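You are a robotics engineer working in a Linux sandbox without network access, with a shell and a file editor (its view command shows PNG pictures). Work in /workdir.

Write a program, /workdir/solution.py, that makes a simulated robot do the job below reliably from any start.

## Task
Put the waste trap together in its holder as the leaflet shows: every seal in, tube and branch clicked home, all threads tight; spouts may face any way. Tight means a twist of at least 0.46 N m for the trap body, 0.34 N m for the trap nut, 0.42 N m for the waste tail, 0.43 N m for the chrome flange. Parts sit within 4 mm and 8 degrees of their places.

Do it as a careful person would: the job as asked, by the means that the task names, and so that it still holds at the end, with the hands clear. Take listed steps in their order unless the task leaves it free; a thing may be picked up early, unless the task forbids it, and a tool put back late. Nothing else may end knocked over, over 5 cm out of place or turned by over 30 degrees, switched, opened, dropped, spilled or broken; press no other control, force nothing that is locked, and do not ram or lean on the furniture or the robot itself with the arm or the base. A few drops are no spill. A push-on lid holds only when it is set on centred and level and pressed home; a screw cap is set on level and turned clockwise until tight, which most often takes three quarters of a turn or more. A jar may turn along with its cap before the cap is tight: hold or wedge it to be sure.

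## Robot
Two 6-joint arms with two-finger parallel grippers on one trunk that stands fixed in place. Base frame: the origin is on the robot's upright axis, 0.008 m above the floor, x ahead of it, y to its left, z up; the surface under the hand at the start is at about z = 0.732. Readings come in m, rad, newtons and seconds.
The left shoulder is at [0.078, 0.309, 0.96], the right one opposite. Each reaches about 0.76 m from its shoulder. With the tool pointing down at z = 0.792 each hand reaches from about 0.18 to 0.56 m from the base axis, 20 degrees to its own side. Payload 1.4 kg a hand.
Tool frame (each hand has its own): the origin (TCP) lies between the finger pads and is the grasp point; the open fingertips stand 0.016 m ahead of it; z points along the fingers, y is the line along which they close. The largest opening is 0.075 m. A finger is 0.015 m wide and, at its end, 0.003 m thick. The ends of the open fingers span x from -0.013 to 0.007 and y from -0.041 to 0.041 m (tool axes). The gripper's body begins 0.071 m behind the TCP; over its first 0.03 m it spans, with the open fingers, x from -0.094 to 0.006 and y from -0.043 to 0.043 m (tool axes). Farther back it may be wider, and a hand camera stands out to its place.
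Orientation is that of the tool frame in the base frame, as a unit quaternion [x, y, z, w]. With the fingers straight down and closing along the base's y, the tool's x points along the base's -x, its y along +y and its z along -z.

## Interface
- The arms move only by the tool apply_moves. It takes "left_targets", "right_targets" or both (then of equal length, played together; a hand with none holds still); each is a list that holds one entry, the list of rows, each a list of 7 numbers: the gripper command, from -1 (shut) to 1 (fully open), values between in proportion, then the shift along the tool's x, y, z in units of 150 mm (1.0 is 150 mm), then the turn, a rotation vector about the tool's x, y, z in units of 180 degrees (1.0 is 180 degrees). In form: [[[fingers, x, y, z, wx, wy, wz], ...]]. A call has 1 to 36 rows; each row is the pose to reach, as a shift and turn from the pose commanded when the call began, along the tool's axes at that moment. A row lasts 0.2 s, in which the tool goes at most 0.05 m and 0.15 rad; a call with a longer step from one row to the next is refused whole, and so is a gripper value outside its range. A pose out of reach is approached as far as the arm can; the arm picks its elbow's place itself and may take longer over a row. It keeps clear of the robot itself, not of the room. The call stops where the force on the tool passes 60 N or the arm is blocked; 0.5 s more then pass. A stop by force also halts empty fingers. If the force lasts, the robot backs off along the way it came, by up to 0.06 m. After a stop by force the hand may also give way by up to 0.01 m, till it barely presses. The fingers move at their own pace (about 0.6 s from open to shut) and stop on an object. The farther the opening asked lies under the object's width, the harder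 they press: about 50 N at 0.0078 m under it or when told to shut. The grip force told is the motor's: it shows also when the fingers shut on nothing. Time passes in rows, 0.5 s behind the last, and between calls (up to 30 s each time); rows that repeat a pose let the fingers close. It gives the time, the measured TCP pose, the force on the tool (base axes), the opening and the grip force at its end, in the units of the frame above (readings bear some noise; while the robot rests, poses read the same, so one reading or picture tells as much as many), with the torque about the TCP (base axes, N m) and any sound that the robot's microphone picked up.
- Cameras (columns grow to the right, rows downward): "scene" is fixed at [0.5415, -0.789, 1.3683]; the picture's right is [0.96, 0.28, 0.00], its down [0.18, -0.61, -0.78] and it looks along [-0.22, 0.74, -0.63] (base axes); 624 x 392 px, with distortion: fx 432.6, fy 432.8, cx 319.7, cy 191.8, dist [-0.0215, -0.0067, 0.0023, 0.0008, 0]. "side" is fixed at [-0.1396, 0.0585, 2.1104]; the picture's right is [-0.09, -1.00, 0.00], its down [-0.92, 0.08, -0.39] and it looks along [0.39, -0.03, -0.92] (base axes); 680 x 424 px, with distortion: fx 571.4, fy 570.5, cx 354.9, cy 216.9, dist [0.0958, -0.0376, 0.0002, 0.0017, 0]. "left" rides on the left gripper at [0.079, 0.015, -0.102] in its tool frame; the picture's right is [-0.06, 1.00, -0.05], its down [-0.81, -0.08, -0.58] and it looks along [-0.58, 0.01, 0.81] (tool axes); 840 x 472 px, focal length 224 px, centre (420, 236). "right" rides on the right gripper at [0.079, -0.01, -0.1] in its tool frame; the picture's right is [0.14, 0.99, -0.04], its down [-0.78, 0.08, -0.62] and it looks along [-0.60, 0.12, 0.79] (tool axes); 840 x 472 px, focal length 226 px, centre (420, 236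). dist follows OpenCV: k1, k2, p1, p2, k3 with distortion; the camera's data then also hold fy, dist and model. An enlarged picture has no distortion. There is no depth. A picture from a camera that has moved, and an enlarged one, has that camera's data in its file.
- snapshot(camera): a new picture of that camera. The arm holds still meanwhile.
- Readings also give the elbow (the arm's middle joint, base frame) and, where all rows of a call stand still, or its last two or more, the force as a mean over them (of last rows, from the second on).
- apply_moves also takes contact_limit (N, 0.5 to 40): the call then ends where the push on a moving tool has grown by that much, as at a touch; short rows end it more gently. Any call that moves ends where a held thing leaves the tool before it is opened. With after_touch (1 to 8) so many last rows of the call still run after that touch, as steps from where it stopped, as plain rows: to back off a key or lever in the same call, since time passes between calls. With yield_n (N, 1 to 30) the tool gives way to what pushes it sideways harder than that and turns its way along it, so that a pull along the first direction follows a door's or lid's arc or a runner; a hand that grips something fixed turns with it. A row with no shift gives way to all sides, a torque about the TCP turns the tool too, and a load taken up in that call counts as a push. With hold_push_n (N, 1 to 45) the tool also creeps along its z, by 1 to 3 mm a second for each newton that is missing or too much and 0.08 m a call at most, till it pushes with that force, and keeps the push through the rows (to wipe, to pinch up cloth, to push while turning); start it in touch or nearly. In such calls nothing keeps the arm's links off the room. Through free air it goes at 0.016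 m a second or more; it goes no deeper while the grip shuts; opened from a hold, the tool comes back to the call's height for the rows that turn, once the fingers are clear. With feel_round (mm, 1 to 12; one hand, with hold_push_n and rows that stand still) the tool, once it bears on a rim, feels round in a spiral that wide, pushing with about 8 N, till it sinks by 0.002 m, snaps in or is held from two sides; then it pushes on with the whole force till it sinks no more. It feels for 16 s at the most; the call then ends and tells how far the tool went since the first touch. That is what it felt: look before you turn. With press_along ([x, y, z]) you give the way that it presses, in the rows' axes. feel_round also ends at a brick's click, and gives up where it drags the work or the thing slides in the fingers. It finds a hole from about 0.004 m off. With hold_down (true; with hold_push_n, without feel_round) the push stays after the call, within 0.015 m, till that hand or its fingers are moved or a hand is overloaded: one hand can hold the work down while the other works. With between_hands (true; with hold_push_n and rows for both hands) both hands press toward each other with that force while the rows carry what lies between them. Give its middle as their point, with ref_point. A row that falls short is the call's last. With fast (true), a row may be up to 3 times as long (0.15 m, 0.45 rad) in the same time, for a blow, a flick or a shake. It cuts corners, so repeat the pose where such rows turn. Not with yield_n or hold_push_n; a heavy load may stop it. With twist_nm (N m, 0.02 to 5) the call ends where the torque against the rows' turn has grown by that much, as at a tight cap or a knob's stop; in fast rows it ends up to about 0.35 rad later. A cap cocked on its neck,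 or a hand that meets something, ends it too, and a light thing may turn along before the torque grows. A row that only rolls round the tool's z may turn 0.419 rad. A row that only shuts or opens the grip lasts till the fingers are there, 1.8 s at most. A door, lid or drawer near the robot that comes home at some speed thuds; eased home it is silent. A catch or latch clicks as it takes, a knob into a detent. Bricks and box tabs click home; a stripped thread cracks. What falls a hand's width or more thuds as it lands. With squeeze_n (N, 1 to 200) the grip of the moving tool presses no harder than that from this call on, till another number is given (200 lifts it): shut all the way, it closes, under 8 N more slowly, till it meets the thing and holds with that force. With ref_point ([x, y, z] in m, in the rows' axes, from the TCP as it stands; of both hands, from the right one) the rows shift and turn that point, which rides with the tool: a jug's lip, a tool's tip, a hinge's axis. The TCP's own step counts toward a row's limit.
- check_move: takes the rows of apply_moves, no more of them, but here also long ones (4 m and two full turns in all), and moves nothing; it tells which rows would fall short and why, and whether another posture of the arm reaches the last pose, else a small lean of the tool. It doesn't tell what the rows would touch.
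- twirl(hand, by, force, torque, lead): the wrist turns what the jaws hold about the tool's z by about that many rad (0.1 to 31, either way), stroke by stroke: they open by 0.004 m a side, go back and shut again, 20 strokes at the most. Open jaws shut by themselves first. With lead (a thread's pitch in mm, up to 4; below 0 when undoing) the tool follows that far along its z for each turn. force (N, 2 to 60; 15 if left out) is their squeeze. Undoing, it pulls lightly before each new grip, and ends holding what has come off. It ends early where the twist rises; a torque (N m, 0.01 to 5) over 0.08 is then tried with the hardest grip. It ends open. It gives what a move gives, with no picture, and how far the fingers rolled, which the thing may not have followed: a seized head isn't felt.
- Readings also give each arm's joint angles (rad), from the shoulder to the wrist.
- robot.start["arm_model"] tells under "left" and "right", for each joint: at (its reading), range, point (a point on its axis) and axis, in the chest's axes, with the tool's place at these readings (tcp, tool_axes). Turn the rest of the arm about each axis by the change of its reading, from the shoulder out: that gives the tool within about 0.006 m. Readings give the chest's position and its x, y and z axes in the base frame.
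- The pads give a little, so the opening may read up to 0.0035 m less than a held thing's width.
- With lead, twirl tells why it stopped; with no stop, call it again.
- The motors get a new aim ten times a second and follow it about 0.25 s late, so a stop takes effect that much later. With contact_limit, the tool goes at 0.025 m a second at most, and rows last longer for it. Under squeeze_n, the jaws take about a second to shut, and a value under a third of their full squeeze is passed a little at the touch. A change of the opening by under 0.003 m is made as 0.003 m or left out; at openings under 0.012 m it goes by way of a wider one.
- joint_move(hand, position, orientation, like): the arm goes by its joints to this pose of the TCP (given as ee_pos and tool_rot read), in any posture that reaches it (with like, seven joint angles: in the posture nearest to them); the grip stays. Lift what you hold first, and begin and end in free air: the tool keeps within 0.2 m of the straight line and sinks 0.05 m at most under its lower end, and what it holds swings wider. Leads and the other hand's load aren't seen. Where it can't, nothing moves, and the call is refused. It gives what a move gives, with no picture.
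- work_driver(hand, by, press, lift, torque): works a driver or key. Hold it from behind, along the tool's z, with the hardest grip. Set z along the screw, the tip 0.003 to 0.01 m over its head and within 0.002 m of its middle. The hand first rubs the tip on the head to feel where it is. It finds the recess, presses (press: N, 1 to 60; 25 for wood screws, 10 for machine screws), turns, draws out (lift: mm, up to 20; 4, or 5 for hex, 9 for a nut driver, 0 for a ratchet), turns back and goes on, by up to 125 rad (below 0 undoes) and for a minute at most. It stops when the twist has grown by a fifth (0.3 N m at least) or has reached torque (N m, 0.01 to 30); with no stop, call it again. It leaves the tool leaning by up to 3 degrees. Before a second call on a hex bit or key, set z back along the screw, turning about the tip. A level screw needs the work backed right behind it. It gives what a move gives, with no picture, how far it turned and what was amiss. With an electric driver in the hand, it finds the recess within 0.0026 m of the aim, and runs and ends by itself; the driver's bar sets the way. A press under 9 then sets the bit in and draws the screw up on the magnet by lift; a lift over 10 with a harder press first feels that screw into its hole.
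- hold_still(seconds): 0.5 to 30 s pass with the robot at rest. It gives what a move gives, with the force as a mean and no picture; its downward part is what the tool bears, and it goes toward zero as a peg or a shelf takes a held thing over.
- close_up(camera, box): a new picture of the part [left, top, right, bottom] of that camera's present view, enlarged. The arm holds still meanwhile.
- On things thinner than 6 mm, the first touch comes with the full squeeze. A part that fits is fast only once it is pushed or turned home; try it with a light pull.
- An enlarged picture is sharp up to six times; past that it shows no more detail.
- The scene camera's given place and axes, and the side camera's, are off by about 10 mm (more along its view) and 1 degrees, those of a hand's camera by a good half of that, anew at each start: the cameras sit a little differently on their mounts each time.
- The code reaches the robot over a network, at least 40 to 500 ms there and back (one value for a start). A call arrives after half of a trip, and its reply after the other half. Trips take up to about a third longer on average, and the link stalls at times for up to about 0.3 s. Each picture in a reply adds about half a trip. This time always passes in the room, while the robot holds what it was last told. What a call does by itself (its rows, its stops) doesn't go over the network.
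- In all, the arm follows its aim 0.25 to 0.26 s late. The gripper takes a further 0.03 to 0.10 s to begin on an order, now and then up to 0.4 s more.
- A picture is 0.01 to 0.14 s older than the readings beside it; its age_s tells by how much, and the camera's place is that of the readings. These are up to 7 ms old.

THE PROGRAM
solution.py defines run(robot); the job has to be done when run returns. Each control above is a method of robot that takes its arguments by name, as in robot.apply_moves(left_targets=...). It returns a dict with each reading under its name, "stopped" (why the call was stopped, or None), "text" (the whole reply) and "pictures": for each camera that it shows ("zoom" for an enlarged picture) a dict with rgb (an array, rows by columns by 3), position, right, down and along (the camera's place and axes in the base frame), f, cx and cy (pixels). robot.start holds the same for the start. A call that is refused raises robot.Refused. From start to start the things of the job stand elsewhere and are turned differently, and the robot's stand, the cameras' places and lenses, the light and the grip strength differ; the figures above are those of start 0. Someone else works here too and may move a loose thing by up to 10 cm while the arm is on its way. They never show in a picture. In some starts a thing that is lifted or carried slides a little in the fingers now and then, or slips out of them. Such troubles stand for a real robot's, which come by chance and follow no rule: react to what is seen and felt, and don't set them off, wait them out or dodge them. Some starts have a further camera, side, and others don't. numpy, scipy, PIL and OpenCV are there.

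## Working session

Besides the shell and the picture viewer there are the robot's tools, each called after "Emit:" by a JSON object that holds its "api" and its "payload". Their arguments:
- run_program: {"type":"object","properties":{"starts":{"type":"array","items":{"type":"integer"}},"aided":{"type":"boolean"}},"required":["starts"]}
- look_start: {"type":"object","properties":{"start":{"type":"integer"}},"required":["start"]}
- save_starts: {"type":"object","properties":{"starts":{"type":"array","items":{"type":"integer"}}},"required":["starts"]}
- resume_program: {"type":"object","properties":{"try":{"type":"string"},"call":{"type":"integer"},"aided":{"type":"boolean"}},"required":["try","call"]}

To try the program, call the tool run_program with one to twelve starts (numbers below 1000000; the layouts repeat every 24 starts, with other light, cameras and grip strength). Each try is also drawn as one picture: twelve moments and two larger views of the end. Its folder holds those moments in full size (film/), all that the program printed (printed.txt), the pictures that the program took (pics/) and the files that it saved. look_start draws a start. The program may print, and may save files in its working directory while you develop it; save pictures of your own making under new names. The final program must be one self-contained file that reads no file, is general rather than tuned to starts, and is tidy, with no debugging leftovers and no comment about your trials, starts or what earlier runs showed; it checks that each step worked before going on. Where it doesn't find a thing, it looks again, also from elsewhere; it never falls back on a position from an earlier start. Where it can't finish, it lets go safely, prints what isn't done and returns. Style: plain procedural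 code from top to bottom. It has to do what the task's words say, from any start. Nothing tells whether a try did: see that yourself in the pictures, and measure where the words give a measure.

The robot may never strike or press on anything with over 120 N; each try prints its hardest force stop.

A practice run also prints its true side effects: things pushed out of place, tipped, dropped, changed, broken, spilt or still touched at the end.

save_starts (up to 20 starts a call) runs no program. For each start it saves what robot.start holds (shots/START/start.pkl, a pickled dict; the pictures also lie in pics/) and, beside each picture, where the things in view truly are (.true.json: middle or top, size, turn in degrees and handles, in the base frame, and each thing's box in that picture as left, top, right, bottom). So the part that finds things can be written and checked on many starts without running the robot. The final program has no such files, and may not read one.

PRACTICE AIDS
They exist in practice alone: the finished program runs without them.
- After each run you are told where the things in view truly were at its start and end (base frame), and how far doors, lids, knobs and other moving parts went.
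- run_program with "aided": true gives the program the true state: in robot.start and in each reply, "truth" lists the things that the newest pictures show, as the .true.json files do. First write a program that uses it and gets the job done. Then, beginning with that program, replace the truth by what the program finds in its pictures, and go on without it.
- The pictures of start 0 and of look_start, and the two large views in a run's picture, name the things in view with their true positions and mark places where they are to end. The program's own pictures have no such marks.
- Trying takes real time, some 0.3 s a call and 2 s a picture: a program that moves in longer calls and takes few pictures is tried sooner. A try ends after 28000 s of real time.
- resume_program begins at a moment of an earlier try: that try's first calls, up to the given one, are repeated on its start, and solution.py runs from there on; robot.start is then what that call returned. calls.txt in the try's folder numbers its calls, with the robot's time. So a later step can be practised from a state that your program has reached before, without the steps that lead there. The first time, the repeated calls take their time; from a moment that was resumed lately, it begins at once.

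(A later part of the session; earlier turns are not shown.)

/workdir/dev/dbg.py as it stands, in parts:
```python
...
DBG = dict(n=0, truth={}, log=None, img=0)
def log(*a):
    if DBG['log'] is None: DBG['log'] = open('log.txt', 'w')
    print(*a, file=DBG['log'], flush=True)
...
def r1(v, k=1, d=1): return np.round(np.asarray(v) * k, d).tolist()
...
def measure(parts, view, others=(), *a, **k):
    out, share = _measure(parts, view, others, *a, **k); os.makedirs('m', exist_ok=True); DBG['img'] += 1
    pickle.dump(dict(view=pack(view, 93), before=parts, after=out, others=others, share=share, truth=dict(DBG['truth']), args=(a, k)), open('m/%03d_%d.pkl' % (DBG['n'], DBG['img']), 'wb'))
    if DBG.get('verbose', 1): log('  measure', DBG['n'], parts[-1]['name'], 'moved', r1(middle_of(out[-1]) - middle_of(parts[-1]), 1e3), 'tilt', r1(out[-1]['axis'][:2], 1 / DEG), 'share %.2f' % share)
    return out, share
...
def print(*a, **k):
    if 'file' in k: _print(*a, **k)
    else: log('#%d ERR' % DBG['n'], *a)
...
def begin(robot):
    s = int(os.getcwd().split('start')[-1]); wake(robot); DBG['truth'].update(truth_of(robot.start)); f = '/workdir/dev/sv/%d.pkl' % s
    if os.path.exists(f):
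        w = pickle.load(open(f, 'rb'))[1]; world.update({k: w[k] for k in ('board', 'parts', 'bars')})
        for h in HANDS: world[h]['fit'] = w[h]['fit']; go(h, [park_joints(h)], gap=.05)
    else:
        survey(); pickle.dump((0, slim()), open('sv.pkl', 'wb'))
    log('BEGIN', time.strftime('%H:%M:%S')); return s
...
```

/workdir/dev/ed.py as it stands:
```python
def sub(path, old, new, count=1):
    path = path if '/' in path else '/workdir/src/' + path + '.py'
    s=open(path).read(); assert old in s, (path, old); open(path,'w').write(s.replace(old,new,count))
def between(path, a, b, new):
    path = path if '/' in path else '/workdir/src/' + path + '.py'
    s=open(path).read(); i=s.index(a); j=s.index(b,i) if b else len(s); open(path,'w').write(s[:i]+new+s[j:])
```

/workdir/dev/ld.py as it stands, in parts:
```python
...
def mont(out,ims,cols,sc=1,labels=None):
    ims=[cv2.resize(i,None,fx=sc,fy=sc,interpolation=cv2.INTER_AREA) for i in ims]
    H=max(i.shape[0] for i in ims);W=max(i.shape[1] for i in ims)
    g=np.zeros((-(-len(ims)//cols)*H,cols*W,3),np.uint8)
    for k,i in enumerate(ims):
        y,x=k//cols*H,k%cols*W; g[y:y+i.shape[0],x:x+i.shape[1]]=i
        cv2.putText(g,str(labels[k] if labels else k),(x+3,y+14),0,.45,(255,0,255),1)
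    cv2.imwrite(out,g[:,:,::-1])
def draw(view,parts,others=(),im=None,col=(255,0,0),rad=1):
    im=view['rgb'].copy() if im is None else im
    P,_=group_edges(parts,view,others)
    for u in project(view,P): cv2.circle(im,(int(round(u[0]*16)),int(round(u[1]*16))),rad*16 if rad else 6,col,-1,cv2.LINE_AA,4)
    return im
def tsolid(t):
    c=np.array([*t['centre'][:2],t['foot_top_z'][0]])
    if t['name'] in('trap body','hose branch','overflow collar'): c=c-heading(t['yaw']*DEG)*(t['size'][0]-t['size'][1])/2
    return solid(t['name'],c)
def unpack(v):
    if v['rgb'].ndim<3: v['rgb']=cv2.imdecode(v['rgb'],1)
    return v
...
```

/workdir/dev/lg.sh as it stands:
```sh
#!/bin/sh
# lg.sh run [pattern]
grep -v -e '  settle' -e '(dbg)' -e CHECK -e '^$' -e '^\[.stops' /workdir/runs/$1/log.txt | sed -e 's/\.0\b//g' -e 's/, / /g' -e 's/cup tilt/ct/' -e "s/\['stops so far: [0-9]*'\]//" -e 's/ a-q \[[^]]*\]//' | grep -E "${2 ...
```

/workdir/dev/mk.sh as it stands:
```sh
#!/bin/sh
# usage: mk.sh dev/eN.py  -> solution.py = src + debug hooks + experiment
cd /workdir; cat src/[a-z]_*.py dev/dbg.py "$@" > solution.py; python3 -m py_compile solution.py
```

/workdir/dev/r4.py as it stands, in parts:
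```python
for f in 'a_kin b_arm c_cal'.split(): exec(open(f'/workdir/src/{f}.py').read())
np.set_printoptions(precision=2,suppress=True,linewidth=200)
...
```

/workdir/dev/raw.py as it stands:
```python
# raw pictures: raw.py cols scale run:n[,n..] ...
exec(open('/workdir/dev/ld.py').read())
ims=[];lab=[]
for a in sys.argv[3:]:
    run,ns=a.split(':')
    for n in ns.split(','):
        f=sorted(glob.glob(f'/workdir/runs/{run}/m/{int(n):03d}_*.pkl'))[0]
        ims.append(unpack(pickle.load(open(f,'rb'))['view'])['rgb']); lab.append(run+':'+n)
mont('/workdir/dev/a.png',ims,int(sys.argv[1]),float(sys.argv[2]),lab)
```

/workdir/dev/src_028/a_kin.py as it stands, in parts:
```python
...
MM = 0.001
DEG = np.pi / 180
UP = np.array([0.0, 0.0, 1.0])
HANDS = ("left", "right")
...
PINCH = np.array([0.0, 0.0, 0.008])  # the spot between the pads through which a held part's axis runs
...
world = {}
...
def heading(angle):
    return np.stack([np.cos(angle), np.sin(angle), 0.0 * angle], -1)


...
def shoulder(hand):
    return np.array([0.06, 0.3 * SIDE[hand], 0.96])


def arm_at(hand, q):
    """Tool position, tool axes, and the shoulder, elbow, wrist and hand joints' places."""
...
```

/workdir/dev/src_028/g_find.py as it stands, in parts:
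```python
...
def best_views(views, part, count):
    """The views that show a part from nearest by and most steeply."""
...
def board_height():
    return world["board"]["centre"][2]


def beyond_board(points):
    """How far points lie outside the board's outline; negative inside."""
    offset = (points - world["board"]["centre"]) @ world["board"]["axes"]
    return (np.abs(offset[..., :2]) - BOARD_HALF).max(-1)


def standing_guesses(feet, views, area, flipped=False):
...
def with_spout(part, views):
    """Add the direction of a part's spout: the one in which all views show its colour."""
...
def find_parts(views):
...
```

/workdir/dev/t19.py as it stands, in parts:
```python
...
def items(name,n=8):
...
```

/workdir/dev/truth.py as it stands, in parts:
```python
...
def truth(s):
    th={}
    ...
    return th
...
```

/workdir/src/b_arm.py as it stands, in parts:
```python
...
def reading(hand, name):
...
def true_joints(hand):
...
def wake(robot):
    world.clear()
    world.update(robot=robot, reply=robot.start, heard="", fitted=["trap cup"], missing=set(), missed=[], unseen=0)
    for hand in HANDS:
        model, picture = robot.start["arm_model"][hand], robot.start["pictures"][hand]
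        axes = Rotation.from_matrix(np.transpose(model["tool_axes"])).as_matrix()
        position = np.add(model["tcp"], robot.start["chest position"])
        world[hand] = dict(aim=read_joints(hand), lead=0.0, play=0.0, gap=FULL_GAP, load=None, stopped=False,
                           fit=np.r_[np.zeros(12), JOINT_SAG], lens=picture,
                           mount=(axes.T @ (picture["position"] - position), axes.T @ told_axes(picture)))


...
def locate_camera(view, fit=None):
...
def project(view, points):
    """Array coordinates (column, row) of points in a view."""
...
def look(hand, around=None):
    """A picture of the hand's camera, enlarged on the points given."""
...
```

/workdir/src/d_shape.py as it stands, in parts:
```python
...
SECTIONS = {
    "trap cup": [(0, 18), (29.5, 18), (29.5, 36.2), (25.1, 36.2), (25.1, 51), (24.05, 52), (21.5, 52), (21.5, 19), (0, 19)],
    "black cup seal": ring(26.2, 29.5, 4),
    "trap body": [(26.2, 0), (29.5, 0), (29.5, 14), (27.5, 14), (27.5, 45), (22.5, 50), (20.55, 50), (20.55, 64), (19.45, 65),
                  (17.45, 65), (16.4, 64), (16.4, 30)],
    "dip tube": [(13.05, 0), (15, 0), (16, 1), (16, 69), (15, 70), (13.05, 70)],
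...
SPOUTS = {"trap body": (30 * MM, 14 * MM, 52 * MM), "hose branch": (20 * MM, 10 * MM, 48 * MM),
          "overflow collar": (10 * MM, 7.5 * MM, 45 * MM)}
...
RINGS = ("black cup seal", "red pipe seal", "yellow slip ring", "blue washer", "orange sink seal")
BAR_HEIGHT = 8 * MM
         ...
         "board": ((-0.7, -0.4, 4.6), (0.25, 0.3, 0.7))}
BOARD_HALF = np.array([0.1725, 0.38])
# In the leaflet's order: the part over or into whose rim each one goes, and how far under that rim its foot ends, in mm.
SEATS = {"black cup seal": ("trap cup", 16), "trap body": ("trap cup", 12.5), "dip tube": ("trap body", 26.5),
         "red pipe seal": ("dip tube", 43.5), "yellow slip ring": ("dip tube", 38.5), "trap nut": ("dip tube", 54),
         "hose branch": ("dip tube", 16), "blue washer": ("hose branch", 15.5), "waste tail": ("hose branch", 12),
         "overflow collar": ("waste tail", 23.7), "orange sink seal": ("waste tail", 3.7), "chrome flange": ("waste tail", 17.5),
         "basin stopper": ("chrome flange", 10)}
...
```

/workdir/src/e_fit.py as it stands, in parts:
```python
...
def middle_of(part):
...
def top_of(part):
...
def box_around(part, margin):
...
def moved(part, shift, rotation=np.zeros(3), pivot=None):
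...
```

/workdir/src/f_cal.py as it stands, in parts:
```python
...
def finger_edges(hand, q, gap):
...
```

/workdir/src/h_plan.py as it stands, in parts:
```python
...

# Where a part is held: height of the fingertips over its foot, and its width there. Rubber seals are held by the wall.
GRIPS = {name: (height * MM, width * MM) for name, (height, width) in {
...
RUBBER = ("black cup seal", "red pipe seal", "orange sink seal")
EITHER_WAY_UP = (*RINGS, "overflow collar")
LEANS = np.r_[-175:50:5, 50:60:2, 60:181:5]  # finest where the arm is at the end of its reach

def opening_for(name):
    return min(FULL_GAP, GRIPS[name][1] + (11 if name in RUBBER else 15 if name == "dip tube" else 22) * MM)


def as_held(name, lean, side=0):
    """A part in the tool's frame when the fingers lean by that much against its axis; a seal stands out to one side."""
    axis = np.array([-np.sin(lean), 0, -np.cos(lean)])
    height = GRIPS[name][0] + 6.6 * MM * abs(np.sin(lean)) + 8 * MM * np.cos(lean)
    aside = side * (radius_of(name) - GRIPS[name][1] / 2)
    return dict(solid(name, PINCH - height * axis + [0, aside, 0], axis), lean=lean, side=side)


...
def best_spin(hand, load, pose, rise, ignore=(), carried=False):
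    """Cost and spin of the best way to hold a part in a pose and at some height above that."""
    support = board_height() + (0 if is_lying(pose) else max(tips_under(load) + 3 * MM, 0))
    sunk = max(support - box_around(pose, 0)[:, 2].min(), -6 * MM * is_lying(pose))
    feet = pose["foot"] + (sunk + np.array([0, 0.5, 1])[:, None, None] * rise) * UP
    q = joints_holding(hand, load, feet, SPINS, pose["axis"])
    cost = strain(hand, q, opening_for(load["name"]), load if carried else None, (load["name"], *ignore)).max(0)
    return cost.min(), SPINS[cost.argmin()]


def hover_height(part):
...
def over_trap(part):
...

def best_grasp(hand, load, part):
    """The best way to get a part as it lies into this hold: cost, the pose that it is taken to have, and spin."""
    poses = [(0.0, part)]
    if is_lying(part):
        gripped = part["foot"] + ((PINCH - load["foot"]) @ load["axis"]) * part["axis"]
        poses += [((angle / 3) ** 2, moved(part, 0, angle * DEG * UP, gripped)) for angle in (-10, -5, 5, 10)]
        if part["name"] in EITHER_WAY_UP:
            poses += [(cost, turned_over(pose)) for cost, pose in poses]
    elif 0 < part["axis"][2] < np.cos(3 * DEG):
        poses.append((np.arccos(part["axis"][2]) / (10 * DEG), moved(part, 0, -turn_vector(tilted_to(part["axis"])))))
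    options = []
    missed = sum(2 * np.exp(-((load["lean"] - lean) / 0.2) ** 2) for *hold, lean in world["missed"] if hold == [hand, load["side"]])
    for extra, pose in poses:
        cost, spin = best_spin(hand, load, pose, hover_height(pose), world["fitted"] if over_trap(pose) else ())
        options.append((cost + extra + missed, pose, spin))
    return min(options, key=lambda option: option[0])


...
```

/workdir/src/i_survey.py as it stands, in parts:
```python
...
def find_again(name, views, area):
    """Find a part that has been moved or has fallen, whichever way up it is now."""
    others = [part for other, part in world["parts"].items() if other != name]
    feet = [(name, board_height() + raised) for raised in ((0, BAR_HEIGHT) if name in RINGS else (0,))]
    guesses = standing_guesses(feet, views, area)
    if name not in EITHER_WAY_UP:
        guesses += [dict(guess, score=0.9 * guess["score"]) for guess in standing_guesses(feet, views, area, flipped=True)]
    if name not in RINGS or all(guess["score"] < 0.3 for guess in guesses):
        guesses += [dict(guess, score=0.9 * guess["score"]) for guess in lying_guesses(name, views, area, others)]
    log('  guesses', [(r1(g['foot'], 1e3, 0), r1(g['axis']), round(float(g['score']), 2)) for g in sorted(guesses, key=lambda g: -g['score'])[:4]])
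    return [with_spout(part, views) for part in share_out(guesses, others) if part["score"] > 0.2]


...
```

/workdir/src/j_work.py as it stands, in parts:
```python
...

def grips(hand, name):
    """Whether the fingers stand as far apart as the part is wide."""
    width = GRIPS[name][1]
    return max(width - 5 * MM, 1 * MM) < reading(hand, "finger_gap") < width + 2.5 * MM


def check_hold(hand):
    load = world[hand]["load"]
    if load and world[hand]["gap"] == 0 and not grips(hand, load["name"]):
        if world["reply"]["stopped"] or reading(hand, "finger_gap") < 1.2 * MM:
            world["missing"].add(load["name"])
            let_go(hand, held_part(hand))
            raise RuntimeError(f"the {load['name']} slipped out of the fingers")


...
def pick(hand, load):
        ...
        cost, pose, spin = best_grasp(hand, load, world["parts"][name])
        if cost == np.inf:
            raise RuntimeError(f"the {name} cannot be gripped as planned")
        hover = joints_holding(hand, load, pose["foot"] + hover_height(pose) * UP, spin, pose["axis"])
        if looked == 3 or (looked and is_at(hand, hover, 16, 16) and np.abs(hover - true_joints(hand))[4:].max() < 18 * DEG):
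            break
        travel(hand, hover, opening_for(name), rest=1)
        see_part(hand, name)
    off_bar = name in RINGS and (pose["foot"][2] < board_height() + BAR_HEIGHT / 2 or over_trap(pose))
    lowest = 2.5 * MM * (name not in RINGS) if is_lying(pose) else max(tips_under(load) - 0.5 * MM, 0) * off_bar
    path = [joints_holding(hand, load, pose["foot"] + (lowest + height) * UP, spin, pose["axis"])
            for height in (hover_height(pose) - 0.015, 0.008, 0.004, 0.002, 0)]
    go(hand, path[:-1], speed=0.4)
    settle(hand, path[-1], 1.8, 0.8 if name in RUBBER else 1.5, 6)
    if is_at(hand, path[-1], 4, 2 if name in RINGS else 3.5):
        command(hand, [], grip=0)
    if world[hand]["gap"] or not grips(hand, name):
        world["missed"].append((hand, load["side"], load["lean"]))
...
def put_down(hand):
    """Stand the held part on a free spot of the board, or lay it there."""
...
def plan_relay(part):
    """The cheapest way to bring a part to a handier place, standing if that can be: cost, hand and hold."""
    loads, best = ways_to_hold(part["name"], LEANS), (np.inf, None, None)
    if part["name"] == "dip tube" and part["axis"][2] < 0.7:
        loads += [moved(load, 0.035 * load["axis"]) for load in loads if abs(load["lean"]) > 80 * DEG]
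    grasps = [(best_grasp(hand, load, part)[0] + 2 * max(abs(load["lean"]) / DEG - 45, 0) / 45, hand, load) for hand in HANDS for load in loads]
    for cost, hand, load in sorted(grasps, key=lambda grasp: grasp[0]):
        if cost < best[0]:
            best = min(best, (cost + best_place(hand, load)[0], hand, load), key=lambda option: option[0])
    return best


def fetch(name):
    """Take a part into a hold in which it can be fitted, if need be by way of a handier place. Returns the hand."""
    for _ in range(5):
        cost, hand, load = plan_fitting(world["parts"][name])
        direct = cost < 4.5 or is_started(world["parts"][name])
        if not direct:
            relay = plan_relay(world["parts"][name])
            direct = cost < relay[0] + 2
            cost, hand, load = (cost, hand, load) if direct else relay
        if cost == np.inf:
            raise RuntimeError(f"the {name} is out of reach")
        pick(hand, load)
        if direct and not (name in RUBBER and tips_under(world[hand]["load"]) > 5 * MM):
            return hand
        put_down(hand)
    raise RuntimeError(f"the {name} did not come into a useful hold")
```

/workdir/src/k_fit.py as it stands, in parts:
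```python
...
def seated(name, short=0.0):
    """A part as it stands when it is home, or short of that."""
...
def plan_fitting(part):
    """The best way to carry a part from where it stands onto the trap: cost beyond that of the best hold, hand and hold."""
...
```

```bash
cd /workdir && cat > dev/e17.py <<'E'
_command = command
def command(hand, waypoints, *a, **k):
    if k.get('grip') == 0 and not len(waypoints) and DBG.get('name') == 'blue washer':
        p = world['parts'][DBG['name']]
        if DBG.get('squeeze'): k['squeeze_n'] = DBG['squeeze']
        r = _command(hand, waypoints, *a, **k); measure([p], look(hand, box_around(p, 0.02)))
        log('#%d closed' % DBG['n'], r1(reading(hand, 'finger_gap'), 1e3), r1(reading(hand, 'ft_force')), DBG.get('squeeze'), 'tip over foot %.1f' % ((finger_edges(hand, true_joints(hand), 0.05)[0][:, 2].min() - p['foot'][2]) / MM), DBG['truth'][DBG['name']]['tilt']); return r
    return _command(hand, waypoints, *a, **k)
def run(robot):
    import traceback
    try:
        s = begin(robot); DBG.update(max=260, verbose=0, w=100)
        for name in SEATS:
            if name in ('hose branch', 'waste tail', 'dip tube', 'trap body'): world['parts']['real ' + name] = world['parts'][name]; world['parts'][name] = seated(name); world['fitted'].append(name)
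        for k, name in enumerate(['blue washer'] * 5 + ['overflow collar'] * (s in (8, 20))):
            DBG.update(name=name, squeeze={3: 12, 4: 12}.get(k))
            for _ in range(1 + 2 * (k == 5)):
                try: put_down(fetch(name)); break
                except RuntimeError as e: print(e)
    except Exception: log('CRASH', traceback.format_exc())
E
sed -i "s/world\['parts'\]\['real ' + name\] = world\['parts'\]\[name\]; world\['parts'\]\[name\] = seated(name); world\['fitted'\].append(name)/DBG.setdefault('ghost', {})[name] = seated(name)/" dev/e17.py
cat >> dev/e17.py <<'E'
def rim_for(name):
    b = SEATS[name][0]; return top_of(DBG.get('ghost', {}).get(b) or world['parts'][b])
E
sh dev/mk.sh dev/e17.py
```

```text
(no output)
```

Emit:
{"api": "run_program", "payload": {"starts": [8,20,3], "aided": true}}

```text
start 8: the program ran to its end; ended at 96 s after 61 calls; force stops 0; side effects: none; picture: runs/038_start8/film.png
truly, at the start (base frame, m): black cup seal middle [0.33, 0.051, 0.761], turned -116.0 degrees; red pipe seal middle [0.281, -0.3, 0.762], turned 84.0 degrees; yellow slip ring middle [0.438, 0.139, 0.761], turned 66.0 degrees; blue washer middle [0.359, -0.401, 0.761], turned -93.0 degrees; overflow collar middle [0.536, -0.384, 0.761], turned 143.0 degrees; orange sink seal middle [0.341, 0.152, 0.762], turned -75.0 degrees; basin stopper middle [0.5, 0.05, 0.765], turned 13.0 degrees; trap body middle [0.416, -0.261, 0.784], turned 135.0 degrees; dip tube middle [0.525, 0.269, 0.767], turned 99.0 degrees; trap nut middle [0.323, -0.04, 0.763], turned 95.0 degrees; hose branch middle [0.31, -0.132, 0.779], turned 135.0 degrees; waste tail middle [0.434, 0.226, 0.772], turned -84.0 degrees; chrome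 flange middle [0.227, -0.363, 0.765], turned 175.0 degrees; green work board middle [0.399, -0.083, 0.754], turned -98.0 degrees; trap cup middle [0.441, -0.088, 0.777], turned -98.0 degrees
truly, at the end (base frame, m): black cup seal middle [0.33, 0.051, 0.761], turned -116.0 degrees; red pipe seal middle [0.281, -0.3, 0.762], turned 84.0 degrees; yellow slip ring middle [0.438, 0.139, 0.761], turned 66.0 degrees; blue washer middle [0.436, 0.029, 0.753], turned 20.0 degrees; overflow collar middle [0.433, -0.384, 0.761], turned 135.0 degrees; orange sink seal middle [0.341, 0.152, 0.762], turned -75.0 degrees; basin stopper middle [0.5, 0.05, 0.765], turned 13.0 degrees; trap body middle [0.416, -0.261, 0.784], turned 135.0 degrees; dip tube middle [0.525, 0.27, 0.767], turned 99.0 degrees; trap nut middle [0.323, -0.04, 0.763], turned 95.0 degrees; hose branch middle [0.31, -0.132, 0.779], turned 135.0 degrees; waste tail middle [0.434, 0.226, 0.772], turned -84.0 degrees; chrome flange middle [0.227, -0.363, 0.765], turned 175.0 degrees; trap cup middle [0.441, -0.088, 0.777], turned -98.0 degrees; green work board middle [0.399, -0.083, 0.754], turned -98.0 degrees; leaflet middle [0.692, -0.119, 0.873], turned -96.0 degrees

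start 20: the program ran to its end; ended at 102 s after 73 calls; force stops 0; side effects: none; picture: runs/038_start20/film.png
truly, at the start (base frame, m): black cup seal middle [0.374, 0.252, 0.764], turned -78.0 degrees; red pipe seal middle [0.447, 0.367, 0.764], turned 130.0 degrees; yellow slip ring middle [0.446, -0.097, 0.764], turned -80.0 degrees; blue washer middle [0.561, -0.164, 0.764], turned -67.0 degrees; overflow collar middle [0.731, -0.073, 0.758], turned -149.0 degrees; orange sink seal middle [0.354, 0.35, 0.765], turned -78.0 degrees; basin stopper middle [0.27, 0.48, 0.767], turned -142.0 degrees; trap body middle [0.462, 0.026, 0.786], turned -44.0 degrees; dip tube middle [0.55, 0.083, 0.77], turned 103.0 degrees; trap nut middle [0.389, 0.014, 0.766], turned 10.0 degrees; hose branch middle [0.526, 0.493, 0.782], turned -145.0 degrees; waste tail middle [0.399, -0.156, 0.775], turned -48.0 degrees; chrome flange middle [0.471, 0.271, 0.768], turned 33.0 degrees; green work board middle [0.485, 0.148, 0.756], turned -78.0 degrees; trap cup middle [0.526, 0.156, 0.78], turned -78.0 degrees
truly, at the end (base frame, m): black cup seal middle [0.374, 0.252, 0.764], turned -78.0 degrees; red pipe seal middle [0.448, 0.367, 0.764], turned 130.0 degrees; yellow slip ring middle [0.447, -0.097, 0.764], turned -80.0 degrees; blue washer middle [0.429, 0.149, 0.756], turned -58.0 degrees; overflow collar middle [0.731, -0.074, 0.758], turned -149.0 degrees; orange sink seal middle [0.354, 0.35, 0.765], turned -78.0 degrees; basin stopper middle [0.27, 0.48, 0.767], turned -142.0 degrees; trap body middle [0.462, 0.026, 0.786], turned -44.0 degrees; dip tube middle [0.548, 0.093, 0.769], turned 102.0 degrees; trap nut middle [0.389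, 0.014, 0.766], turned 10.0 degrees; hose branch middle [0.526, 0.493, 0.782], turned -145.0 degrees; waste tail middle [0.399, -0.156, 0.775], turned -48.0 degrees; chrome flange middle [0.471, 0.271, 0.768], turned 33.0 degrees; green work board middle [0.485, 0.147, 0.756], turned -78.0 degrees; trap cup middle [0.527, 0.156, 0.78], turned -78.0 degrees; leaflet middle [0.779, 0.208, 0.876], turned -78.0 degrees

start 3: the program ran to its end; ended at 76 s after 60 calls; force stops 0; side effects: none; picture: runs/038_start3/film.png
truly, at the start (base frame, m): black cup seal middle [0.462, 0.212, 0.77], turned -91.0 degrees; red pipe seal middle [0.413, -0.141, 0.77], turned 76.0 degrees; yellow slip ring middle [0.574, 0.294, 0.77], turned 53.0 degrees; blue washer middle [0.48, 0.309, 0.77], turned -126.0 degrees; overflow collar middle [0.611, -0.23, 0.77], turned -174.0 degrees; orange sink seal middle [0.493, -0.242, 0.771], turned -115.0 degrees; basin stopper middle [0.507, 0.4, 0.774], turned 60.0 degrees; trap body middle [0.502, -0.088, 0.792], turned -98.0 degrees; dip tube middle [0.673, 0.227, 0.776], turned -116.0 degrees; trap nut middle [0.354, -0.252, 0.772], turned 63.0 degrees; hose branch middle [0.648, 0.365, 0.788], turned 107.0 degrees; waste tail middle [0.638, 0.161, 0.781], turned 11.0 degrees; chrome flange middle [0.449, 0.038, 0.774], turned -177.0 degrees; green work board middle [0.533, 0.075, 0.762], turned -99.0 degrees; trap cup middle [0.575, 0.068, 0.786], turned -99.0 degrees
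truly, at the end (base frame, m): black cup seal middle [0.462, 0.212, 0.77], turned -91.0 degrees; red pipe seal middle [0.414, -0.141, 0.77], turned 76.0 degrees; yellow slip ring middle [0.574, 0.294, 0.77], turned 53.0 degrees; blue washer middle [0.572, 0.194, 0.762], turned -177.0 degrees; overflow collar middle [0.611, -0.23, 0.77], turned -174.0 degrees; orange sink seal middle [0.493, -0.242, 0.771], turned -115.0 degrees; basin stopper middle [0.507, 0.4, 0.774], turned 60.0 degrees; trap body middle [0.502, -0.088, 0.792], turned -98.0 degrees; dip tube middle [0.668, 0.219, 0.776], turned -125.0 degrees; trap nut middle [0.354, -0.252, 0.772], turned 63.0 degrees; hose branch middle [0.648, 0.365, 0.788], turned 107.0 degrees; waste tail middle [0.638, 0.16, 0.781], turned 11.0 degrees; chrome flange middle [0.449, 0.038, 0.774], turned -177.0 degrees; trap cup middle [0.576, 0.068, 0.786], turned -99.0 degrees; green work board middle [0.534, 0.075, 0.762], turned -99.0 degrees; leaflet middle [0.824, 0.033, 0.882], turned -99.0 degrees
```

```bash
cd /workdir; for s in 8 20 3; do echo "== $s"; sh dev/lg.sh 038_start$s '.' 130 | sed -e 's/blue washer/b/' -e 's/ t [0-9]*$//' | awk '/PICK/{printf "\n"} {printf "%s ", $0}'; done
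```

```text
== 8
BEGIN 00:10:45 
#2 PICK b right lean 20 0 #8 closed 49.8 [0.6 0 0.5] None tip over foot -6.7 0 #10 picked gap 49.8 off [-2 0.2 -0.4] [0.8 0.5 -0.3] 
#17 PICK b right lean 20 0 #23 closed 22.7 [0 -0.2 0.1] None tip over foot -1.1 0 #24 ERR the grasp missed the b 
#24 PICK b left lean 40 0 #31 closed 21.8 [0 0.8 2.5] None tip over foot 0.5 0 #32 ERR the grasp missed the b 
#32 PICK b right lean 35 0 #39 closed 25.2 [-1 0.3 1.8] 12 tip over foot 0.3 0 #40 ERR the grasp missed the b 
#40 PICK b right lean 45 0 #46 closed 24.9 [-1.7 0.1 1] 12 tip over foot -0.5 0 #47 ERR the grasp missed the b 
#47 PICK overflow collar right lean 25 0 #55 picked gap 50.4 off [0.1 0 -1.1] [0 0 0] == 20
BEGIN 00:10:45 
#2 PICK b right lean 25 0 #10 closed 49.3 [-0.1 0.9 0.3] None tip over foot -1.4 1 #12 picked gap 49.3 off [1.3 0.5 1.6] [0.2 -0.3 -0.1] 
#21 PICK b left lean 30 0 #33 closed 23.4 [-5 0 9.9] None tip over foot 0.5 0 #34 ERR the grasp missed the b 
#34 PICK b left lean 45 0 #44 ERR the grasp missed the b 
#44 PICK b left lean 20 0 #55 closed 23.4 [-0.7 -0.3 6.1] None tip over foot 0.3 0 #56 ERR the grasp missed the b 
#56 PICK b left lean 40 0 #66 ERR the grasp missed the b 
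#66 PICK b left lean 20 0 #72 closed 28.8 [-0.1 0.6 3] 12 tip over foot 0.7 0 #73 ERR the grasp missed the b CRASH Traceback (most recent call last):   File "solution.py" line 2178 in run     try: put_down(fetch(name)); break                   ~~~~~^^^^^^   File "solution.py" line 1617 in fetch     cost hand load = plan_fitting(world["parts"][name])                                     ~~~~~~~~~~~~~~^^^^^^ KeyError: 'overflow collar' == 3
BEGIN 00:10:31 
#2 PICK b left lean 40 0 #9 closed 48.8 [-1 0.2 0.9] None tip over foot -7.1 0 #11 picked gap 48.8 off [-1.5 0 -0.6] [0.7 0.9 -0.5] 
#19 PICK b left lean 40 0 #30 closed 21.8 [-1.3 0.2 5.1] None tip over foot 0.5 2 #31 ERR the grasp missed the b 
#31 PICK b left lean 45 0 #41 ERR the grasp missed the b 
#41 PICK b left lean 40 0 #52 closed 22.8 [-1.3 -0.3 2.8] 12 tip over foot 0.4 0 #53 ERR the grasp missed the b 
#53 PICK b left lean 20 0 #59 closed 22.8 [-1.3 0.9 1.8] 12 tip over foot -0.2 0 #60 ERR the grasp missed the b 
```

```bash
cd /workdir && python3 dev/raw.py 3 0.42 038_start8:8,23,39 038_start20:33,72 038_start3:30; grep SURVEY runs/036_start20/log.txt | cut -c1-700
```

```text
SURVEY {'orange sink seal': (12, 1.38), 'chrome flange': (17, 1.35), 'trap nut': (19, 1.25), 'yellow slip ring': (23, 1.19), 'red pipe seal': (15, 1.12), 'waste tail': (24, 0.99), 'trap cup': (21, 0.93), 'hose branch': (19, 0.88), 'trap body': (23, 0.83), 'blue washer': (30, 0.73), 'basin stopper': (9, 0.55), 'black cup seal': (14, 0.51), 'dip tube': (22, 1.16)} lacking ['overflow collar']
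```

View /workdir/dev/a.png

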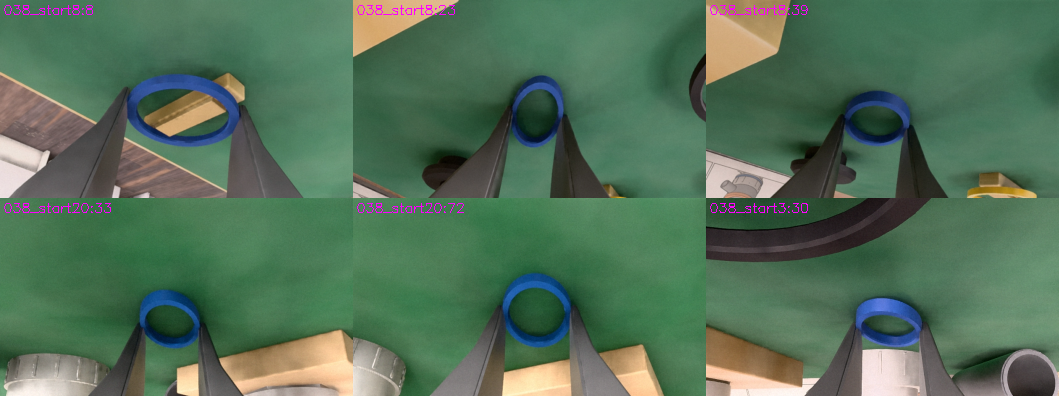

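```bash
cd /workdir
grep -n 'RUBBER\|GRIPS' src/*.py | cut -c1-110 | awk -F: '{print $1":"$2}' | tr '\n' ' '; cat > dev/x.py <<'E'
exec(open('/workdir/dev/ed.py').read())
import re
between('h_plan','# Where a part is held:','EITHER_WAY_UP =','''# Where a part is held, across or by its wall: height of the fingertips over its foot, and its width there, in mm.
GRIPS = {"trap body": (53.5, 41.3), "dip tube": (48, 32), "yellow slip ring": (-4.5, 40), "trap nut": (6, 50.8),
         "hose branch": (42.5, 41.4), "blue washer": (-5, 51), "waste tail": (25, 38.8), "overflow collar": (5.5, 51),
         "chrome flange": (15, 58), "basin stopper": (16, 15)}
WALL_GRIPS = {"black cup seal": (-1.2, 3.3), "red pipe seal": (-1.2, 3), "blue washer": (-1.2, 3.9), "orange sink seal": (-0.5, 6.5)}
''')
for f in ('h_plan','j_work','k_fit'):
    p=f'/workdir/src/{f}.py'; s=open(p).read()
    s=re.sub(r'(?<!_)GRIPS\[(name|part\["name"\])\]',r'grip_on(\1)',s)
    s=re.sub(r'(part\["name"\]|name|world\["fitted"\]\[-1\]) not in RUBBER',r'not is_soft(\1)',s)
    s=re.sub(r'(part\["name"\]|name|world\["fitted"\]\[-1\]) in RUBBER',r'is_soft(\1)',s)
    open(p,'w').write(s)
sub('h_plan','def opening_for(','''def is_soft(name):
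    """Whether a ring has to be taken by its wall to stay round. The washer, taken off its bar, also does in a grip across."""
    return name in WALL_GRIPS and not (name == "blue washer" and world["washer on bar"])


def grip_on(name):
    return np.multiply((WALL_GRIPS if is_soft(name) else GRIPS)[name], MM)


def opening_for(''')
sub('b_arm','missed=[], unseen=0)','missed=[], unseen=0)\n    world["washer on bar"] = True')
sub('j_work','''    for _ in range(5):
        cost, hand, load = plan_fitting(''','''    for _ in range(5):
        if name == "blue washer" and (len(world["missed"]) > 1 or not on_bar(world["parts"][name])):
            world["washer on bar"] = False
        cost, hand, load = plan_fitting(''')
sub('j_work','''    off_bar = name in RINGS and (pose["foot"][2] < board_height() + BAR_HEIGHT / 2 or over_trap(pose))
''','''    off_bar = name in RINGS and not on_bar(pose)
''')
sub('h_plan','def best_grasp(','''def on_bar(part):
    return part["foot"][2] > board_height() + BAR_HEIGHT / 2 and not over_trap(part)


def best_grasp(''')
E
python3 dev/x.py; grep -n 'RUBBER\|GRIPS\[' src/*.py; sed -n '/^def standing_guesses/,$p' src/g_find.py
```

```text
src/h_plan.py:128 src/h_plan.py:133 src/h_plan.py:139 src/h_plan.py:145 src/h_plan.py:146 src/h_plan.py:151 src/h_plan.py:199 src/j_work.py:22 src/j_work.py:184 src/j_work.py:277 src/k_fit.py:59 src/k_fit.py:159 src/k_fit.py:273 src/k_fit.py:286 src/k_fit.py:369 src/k_fit.py:411 def standing_guesses(feet, views, area, flipped=False):
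    guesses = []
    for (name, z), scores in zip(feet, standing_scores(views, area, feet, flipped)):
        ranked = []
        for place, rims in peaks(scores, area, 40):
            guess = dict(solid(name, [*place, z + flipped * height_of(name)], -UP if flipped else UP), rims=rims)
            near = best_views(views, guess, 6)
            if near and beyond_board(guess["foot"]) < 0.04:
                ranked.append((rims * colour_match(name, near, points_within(guess)).mean(), guess, near))
        guesses += [judge(guess, near) for _, guess, near in sorted(ranked, key=lambda entry: -entry[0])[:6]]
    return guesses


def lying_guesses(name, views, area, known):
    """Guesses for a part that lies on its side, where its colour shows and no known part is."""
    cells = cell_places(area, board_height() + radius_of(name))
    match = sum(weight * colour_match(name, [view], cells) for view, weight in zip(views, view_weights(views, area, cells[0, 0, 2])))
    match *= beyond_board(cells) < 0.03
    for shape in (shape for part in known for shape in cylinders_of(part)):
        match *= cylinder_distance(cells, *shape) > 3 * MM
    guesses = []
    for place, _ in peaks(cv2.GaussianBlur(np.float32(match), (0, 0), 8), area, 5):
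        middle = np.r_[place, cells[0, 0, 2]]
        angles = np.arange(0, 180 if name == "dip tube" else 360, 12) * DEG
        tries = [solid(name, middle - axis * height_of(name) / 2, axis) for axis in heading(angles)]
        near = best_views(views, tries[0], 5)
        if near:
            best = max((judge(guess, near, 2 * CELL) for guess in tries), key=lambda guess: guess["score"])
            tries = [moved(best, along * best["axis"], UP * angle * DEG) for angle in (-8, -4, 0, 4, 8) for along in (-0.008, 0, 0.008)]
            guesses.append(max((judge(guess, near) for guess in tries), key=lambda guess: guess["score"]))
    return guesses


def share_out(guesses, known):
    """Choose among the guesses so that each part has its own place and the scores add up highest."""
    def same_place(one, other):
        return np.linalg.norm((middle_of(one) - middle_of(other))[:2]) < 0.033

    sites, names = [], sorted({guess["name"] for guess in guesses})
    for guess in sorted(guesses, key=lambda guess: -guess["score"]):
        if not any(same_place(guess, part) for part in known):
            site = next((site for site in sites if same_place(guess, next(iter(site.values())))), None)
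            if site is None:
                sites.append(site := {})
            site.setdefault(guess["name"], guess)
    scores = np.reshape([site[name]["score"] if name in site else 0 for site in sites for name in names], (len(sites), len(names)))
    return [sites[i][names[j]] for i, j in zip(*linear_sum_assignment(-scores)) if scores[i, j] > 0.08]


def with_spout(part, views):
    """Add the direction of a part's spout: the one in which all views show its colour."""
    views, (first, second) = best_views(views, part, 6), across_axes(part["axis"])
    if part["name"] not in SPOUTS or not views:
        return part
    height, radius, reach = SPOUTS[part["name"]]
    angles = np.arange(0, 360, 5)[:, None] * DEG
    ways = np.cos(angles) * first + np.sin(angles) * second
    points = np.array([part["foot"] + far * ways + (height + up * radius) * part["axis"] + aside * radius * np.cross(part["axis"], ways)
                       for far in np.linspace(0.032, reach - 0.002, 5) for aside, up in ((0, 0), (-0.7, 0), (0.7, 0), (0, 0.7), (0, -0.7))])
    match = np.sort([colour_match(part["name"], [view], points) for view in views], axis=0)[:4].mean((0, 1))
    return dict(part, spout=ways[ndimage.gaussian_filter1d(match, 1, mode="wrap").argmax()])


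def find_parts(views):
    area = world["board"]["area"]
    feet = [(name, board_height() + BAR_HEIGHT * (name in RINGS)) for name in SECTIONS if name != "dip tube"]
    parts = [with_spout(part, views) for part in share_out(standing_guesses(feet, views, area), [])]
    parts += share_out(lying_guesses("dip tube", views, area, parts), parts)
    world["parts"] = {part["name"]: part for part in parts}
    world["bars"] = [part for part in parts if part["name"] in RINGS]
```

```bash
cd /workdir && ls runs/036_start20/views*; cat > dev/x.py <<'E'
exec(open('/workdir/dev/ld.py').read())
def log(*a): print(*a)
def r1(v, k=1, d=1): return np.round(np.asarray(v) * k, d).tolist()
V,w,T=pickle.load(open(sorted(glob.glob('/workdir/runs/036_start20/views*.pkl'))[0],'rb')); world.update(w); V=[locate_camera(unpack(v)) for v in V]; world['washer on bar']=True
t=tsolid(T['overflow collar'])['foot']+world['parts']['trap cup']['foot']-tsolid(T['trap cup'])['foot']; print(t,beyond_board(t),board_height(),world['board']['area'])
area=np.array([t[:2]-.15,t[:2]+.15])
for dz in (0,-.006):
    g=standing_guesses([('overflow collar',board_height()+dz)],V,area); print([(r1(x['foot'],1e3,0),round(x['score'],2)) for x in sorted(g,key=lambda x:-x['score'])[:3]])
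p=with_spout(max(g,key=lambda x:x['score']),V); world['parts']['overflow collar']=p; print(p['spout'])
r=plan_relay(p); print(r[0],r[1],r[2] and r[2]['lean']/DEG)
ims=[]
for v in best_views(V,p,4):
    u=project(v,middle_of(p)).astype(int); im=np.pad(draw(v,[p],rad=0),((60,60),(60,60),(0,0)))[u[1]:u[1]+120,u[0]:u[0]+120]; ims.append(cv2.resize(im,None,fx=2,fy=2))
mont('/workdir/dev/a.png',ims,4)
E
python3 dev/x.py
```

```text
runs/036_start20/views64.pkl
[ 0.731 -0.087  0.73 ] 0.04463780640201845 0.744 [[ 0.202 -0.316]
 [ 0.74   0.58 ]]
[([710.0, -101.0, 742.0], np.float64(0.15)), ([727.0, -93.0, 746.0], np.float64(0.1)), ([650.0, -240.0, 742.0], np.float64(0.05))]
[([719.0, -96.0, 736.0], np.float64(0.25)), ([662.0, -240.0, 738.0], np.float64(0.06)), ([752.0, -236.0, 738.0], np.float64(0.04))]
[-0.837 -0.547  0.   ]
8.317531911347137 right 50.0
```

View /workdir/dev/a.png

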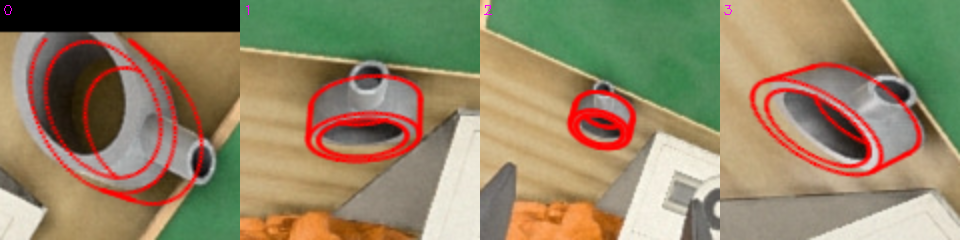

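```bash
cd /workdir && cat > dev/x2.py <<'E'
exec(open('/workdir/dev/ed.py').read())
sub('g_find','beyond_board(guess["foot"]) < 0.04:','beyond_board(guess["foot"]) < (0.08 if z < board_height() else 0.04):')
sub('i_survey','for raised in ((0, BAR_HEIGHT) if name in RINGS else (0,))]','for raised in (0, -BOARD_STEP, BAR_HEIGHT)[:2 + (name in RINGS)]]')
sub('i_survey','standing_guesses(feet, views, area, flipped=True)]','standing_guesses(feet[:1], views, area, flipped=True)]')
sub('d_shape','BOARD_HALF = np.array([0.1725, 0.38])\n','BOARD_HALF, BOARD_STEP = np.array([0.1725, 0.38]), 10 * MM\n')
sub('i_survey','''    find_parts(views)
    return views''','''    find_parts(views)
    for name in [name for name in SECTIONS if name not in world["parts"]]:
        world["parts"].update({name: part for part in find_again(name, views, world["board"]["area"] + [[-0.04], [0.04]])})
    return views''')
E
python3 dev/x2.py; sed -i '/^area=/,$d' dev/x.py; cat >> dev/x.py <<'E'
t0=time.time(); p=find_again('overflow collar',V,world["board"]["area"] + [[-0.04], [0.04]])[0]; print(time.time()-t0,p['foot'],p['spout']); world['parts']['overflow collar']=p
r=plan_relay(p); print(r[0],r[1],r[2] and r[2]['lean']/DEG)
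p=dict(p,foot=t); world['parts']['overflow collar']=p; r=plan_relay(p); print(r[0],r[1],r[2] and r[2]['lean']/DEG)
E
python3 dev/x.py; grep -h SURVEY runs/03[1-6]*/log.txt | grep -o 'lacking.*' | sort | uniq -c
```

```text
[ 0.731 -0.087  0.73 ] 0.04463780640201845 0.744 [[ 0.202 -0.316]
 [ 0.74   0.58 ]]
  guesses [([375.0, 1.0, 746.0], [0.0, 0.0, 1.0], 0.57), ([379.0, -170.0, 744.0], [0.0, 0.0, 1.0], 0.48), ([378.0, -168.0, 736.0], [0.0, 0.0, 1.0], 0.37), ([375.0, 4.0, 736.0], [0.0, 0.0, 1.0], 0.34)]
6.222923040390015 [ 0.723 -0.093  0.732] [-0.787 -0.617  0.   ]
inf None None
inf None None
      1 lacking ['overflow collar']
     17 lacking []
```

Emit:
{"api": "save_starts", "payload": {"starts": [44,68,92,32,56,25,49,33,37,43]}}

```text
shots/44: start.pkl, pics/000_scene.true.json, pics/000_right.true.json, pics/000_left.true.json, pics/000_side.true.json
shots/68: start.pkl, pics/000_scene.true.json, pics/000_right.true.json, pics/000_left.true.json, pics/000_side.true.json
shots/92: start.pkl, pics/000_scene.true.json, pics/000_right.true.json, pics/000_left.true.json, pics/000_side.true.json
shots/32: start.pkl, pics/000_scene.true.json, pics/000_right.true.json, pics/000_left.true.json, pics/000_side.true.json
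shots/56: start.pkl, pics/000_scene.true.json, pics/000_right.true.json, pics/000_left.true.json, pics/000_side.true.json
shots/25: start.pkl, pics/000_scene.true.json, pics/000_right.true.json, pics/000_left.true.json, pics/000_side.true.json
shots/49: start.pkl, pics/000_scene.true.json, pics/000_right.true.json, pics/000_left.true.json, pics/000_side.true.json
shots/33: start.pkl, pics/000_scene.true.json, pics/000_right.true.json, pics/000_left.true.json, pics/000_side.true.json
shots/37: start.pkl, pics/000_scene.true.json, pics/000_right.true.json, pics/000_left.true.json, pics/000_side.true.json
shots/43: start.pkl, pics/000_scene.true.json, pics/000_right.true.json, pics/000_left.true.json, pics/000_side.true.json
```

```bash
cd /workdir && cat > dev/x.py <<'E'
exec(open('/workdir/dev/ld.py').read())
for s in (20,44,68,92,8,32,56,1,25,49):
    T=TR.truth(s); print(s,' '.join('%s %d,%d/%d%s'%(n.split()[-1][:4],T[n]['centre'][0]*1e3,T[n]['centre'][1]*1e3,T[n]['yaw'],'T%d'%T[n]['tilt'] if T[n]['tilt'] else '') for n in ('trap cup','overflow collar','dip tube','basin stopper','hose branch','blue washer') if n in T))
for s in [*range(24),44,68,92,32,56,25,49,33,37,43]:
    T=TR.truth(s); R={n:min(np.linalg.norm((tsolid(T[n])['foot']-shoulder(h))[:2]) for h in HANDS) for n in SECTIONS if n in T}
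    x={n.split()[-1]:round(float(r),3) for n,r in R.items() if r>0.62 or r<0.2}; x.update({n.split()[-1]+'T':T[n]['tilt'] for n in R if T[n]['tilt']>3 and n!='dip tube'})
    if x: print(s,x,end='; ')
E
python3 dev/x.py
```

```text
20 cup 526,156/-78 coll 731,-73/-149T9 tube 550,83/103T90 stop 270,480/-142 bran 526,493/-145 wash 561,-164/-67
44 cup 526,156/-78 coll 731,-73/-149T9 tube 550,82/-77T90 stop 270,480/-142 bran 526,493/-145 wash 359,351/-67
68 coll 731,-74/-149T9 tube 551,79/-77T90 stop 270,480/-142 bran 526,493/-145 wash 359,351/-67
92 cup 526,156/-78 coll 731,-73/-149T9 tube 550,83/103T90 stop 270,480/-142 bran 526,493/-145 wash 561,-164/-67
8 cup 441,-88/-98 coll 536,-384/143T19 tube 525,269/99T90 stop 500,50/13 bran 310,-132/135 wash 359,-401/-93
32 coll 536,-384/143T19 tube 525,269/99T90 stop 500,50/13 bran 310,-132/135 wash 359,-401/-93
56 cup 441,-88/-98 coll 536,-384/143T19 tube 525,269/99T90 stop 500,50/13 bran 310,-132/135 wash 359,-401/-93
1 cup 577,-78/-98 coll 577,-430/-177 tube 725,91/-132T90 stop 664,260/-2 bran 406,-149/-70 wash 500,-389/98
25 cup 577,-78/-98 coll 577,-430/-177 tube 725,91/-133T90 stop 664,260/-2 bran 406,-149/-70 wash 496,-389/-98
49 cup 577,-78/-98 coll 577,-430/-177 tube 725,91/54T90 stop 664,260/-2 bran 406,-149/-70 wash 500,-389/98
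1 {'tube': 0.697}; 2 {'sealT': 4}; 8 {'flange': 0.178, 'collarT': 19}; 9 {'stopper': 0.694}; 11 {'collar': 0.668, 'ringT': 4}; 12 {'collar': 0.625}; 13 {'tube': 0.642}; 14 {'stopper': 0.627}; 17 {'stopper': 0.629}; 18 {'nut': 0.196}; 19 {'stopper': 0.653}; 20 {'collar': 0.718, 'collarT': 9}; 44 {'collar': 0.718, 'collarT': 9}; 68 {'collar': 0.717, 'collarT': 9}; 92 {'collar': 0.718, 'collarT': 9}; 32 {'flange': 0.178, 'collarT': 19}; 56 {'flange': 0.178, 'collarT': 19}; 25 {'tube': 0.697}; 49 {'tube': 0.697}; 33 {'stopper': 0.694}; 37 {'tube': 0.642}; 43 {'stopper': 0.653}; 
```

```bash
cd /workdir && cat > dev/x2.py <<'E'
exec(open('/workdir/dev/ed.py').read())
sub('h_plan','''axis), lean=lean, side=side)
''','''axis), lean=lean, side=side, width=grip_on(name)[1])


def by_spout(load):
    """The same hold, moved to the end of the part's spout."""
    (height, radius, reach), spout = SPOUTS[load["name"]], np.cross(load["axis"], [0, 1, 0])
    return dict(load, foot=PINCH - (height + 3 * MM) * load["axis"] - (reach - 6 * MM) * spout, spout=spout, width=2 * radius)
''')
sub('h_plan','''(load["name"], *ignore)).max(0)
''','''(load["name"], *ignore)).max(0)
    if load["spout"].any() and not carried:
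        cost += (np.linalg.norm(arm_at(hand, q[0])[1] @ load["spout"] - pose["spout"], axis=1) / (12 * DEG)) ** 4
''')
sub('j_work','''def grips(hand, name):
    """Whether the fingers stand as far apart as the part is wide."""
    width = grip_on(name)[1]
    return max(width - 5 * MM, 1 * MM) < reading(hand, "finger_gap") < width + 2.5 * MM''','''def grips(hand, load):
    """Whether the fingers stand as far apart as the part is wide."""
    return max(load["width"] - 5 * MM, 1 * MM) < reading(hand, "finger_gap") < load["width"] + 2.5 * MM''')
sub('j_work','grips(hand, load["name"])','grips(hand, load)')
sub('j_work','grips(hand, name)','grips(hand, load)')
sub('j_work','''    grasps = [(best_grasp(''','''    if part["spout"].any() and all(best_grasp(hand, load, part)[0] > 12 for hand in HANDS for load in loads):
        loads += [by_spout(load) for load in loads]
    grasps = [(best_grasp(''')
E
python3 dev/x2.py; grep -n 'grips(' src/*.py; cat > dev/x.py <<'E'
exec(open('/workdir/dev/ld.py').read())
def log(*a): pass
r1=log
V,w,T=pickle.load(open(sorted(glob.glob('/workdir/runs/036_start20/views*.pkl'))[0],'rb')); world.update(w); V=[locate_camera(unpack(v)) for v in V]; world['washer on bar']=True
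p=find_again('overflow collar',V,world["board"]["area"] + [[-0.04], [0.04]])[0]; world['parts']['overflow collar']=p
pickle.dump((0,{k:v for k,v in world.items() if k not in('filled','within')}),open('/workdir/dev/sv/20.pkl','wb'))
for d in (0,.008,.016,.024):
    p2=moved(p,d*heading(.3),(d>0)*9*DEG*np.cross(p['spout'],UP)); world['parts']['overflow collar']=p2; t=time.time(); r=plan_relay(p2); print(d,r[0],r[1],r[2] and (r[2]['lean']/DEG,r[2]['width']),time.time()-t)
E
python3 dev/x.py
```

```text
src/j_work.py:20:def grips(hand, load):
src/j_work.py:27:    if load and world[hand]["gap"] == 0 and not grips(hand, load):
src/j_work.py:186:    if world[hand]["gap"] or not grips(hand, load):
0 2.3835482851580627 right (np.float64(45.0), 0.015) 0.28891634941101074
0.008 3.941987608452214 right (np.float64(45.0), 0.015) 1.0341706275939941
0.016 5.499509390381237 right (np.float64(45.0), 0.015) 0.9055607318878174
0.024 16.613996973682163 right (np.float64(59.99999999999999), 0.015) 0.915722131729126
```

```bash
cd /workdir && sed -i "s/\['blue washer'\] \* 5 + \['overflow collar'\] \* (s in (8, 20))/['blue washer'] * 2 + ['overflow collar']/; s/(k == 5)/(k == 2)/" dev/e17.py && sh dev/mk.sh dev/e17.py
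```

```text
(no output)
```

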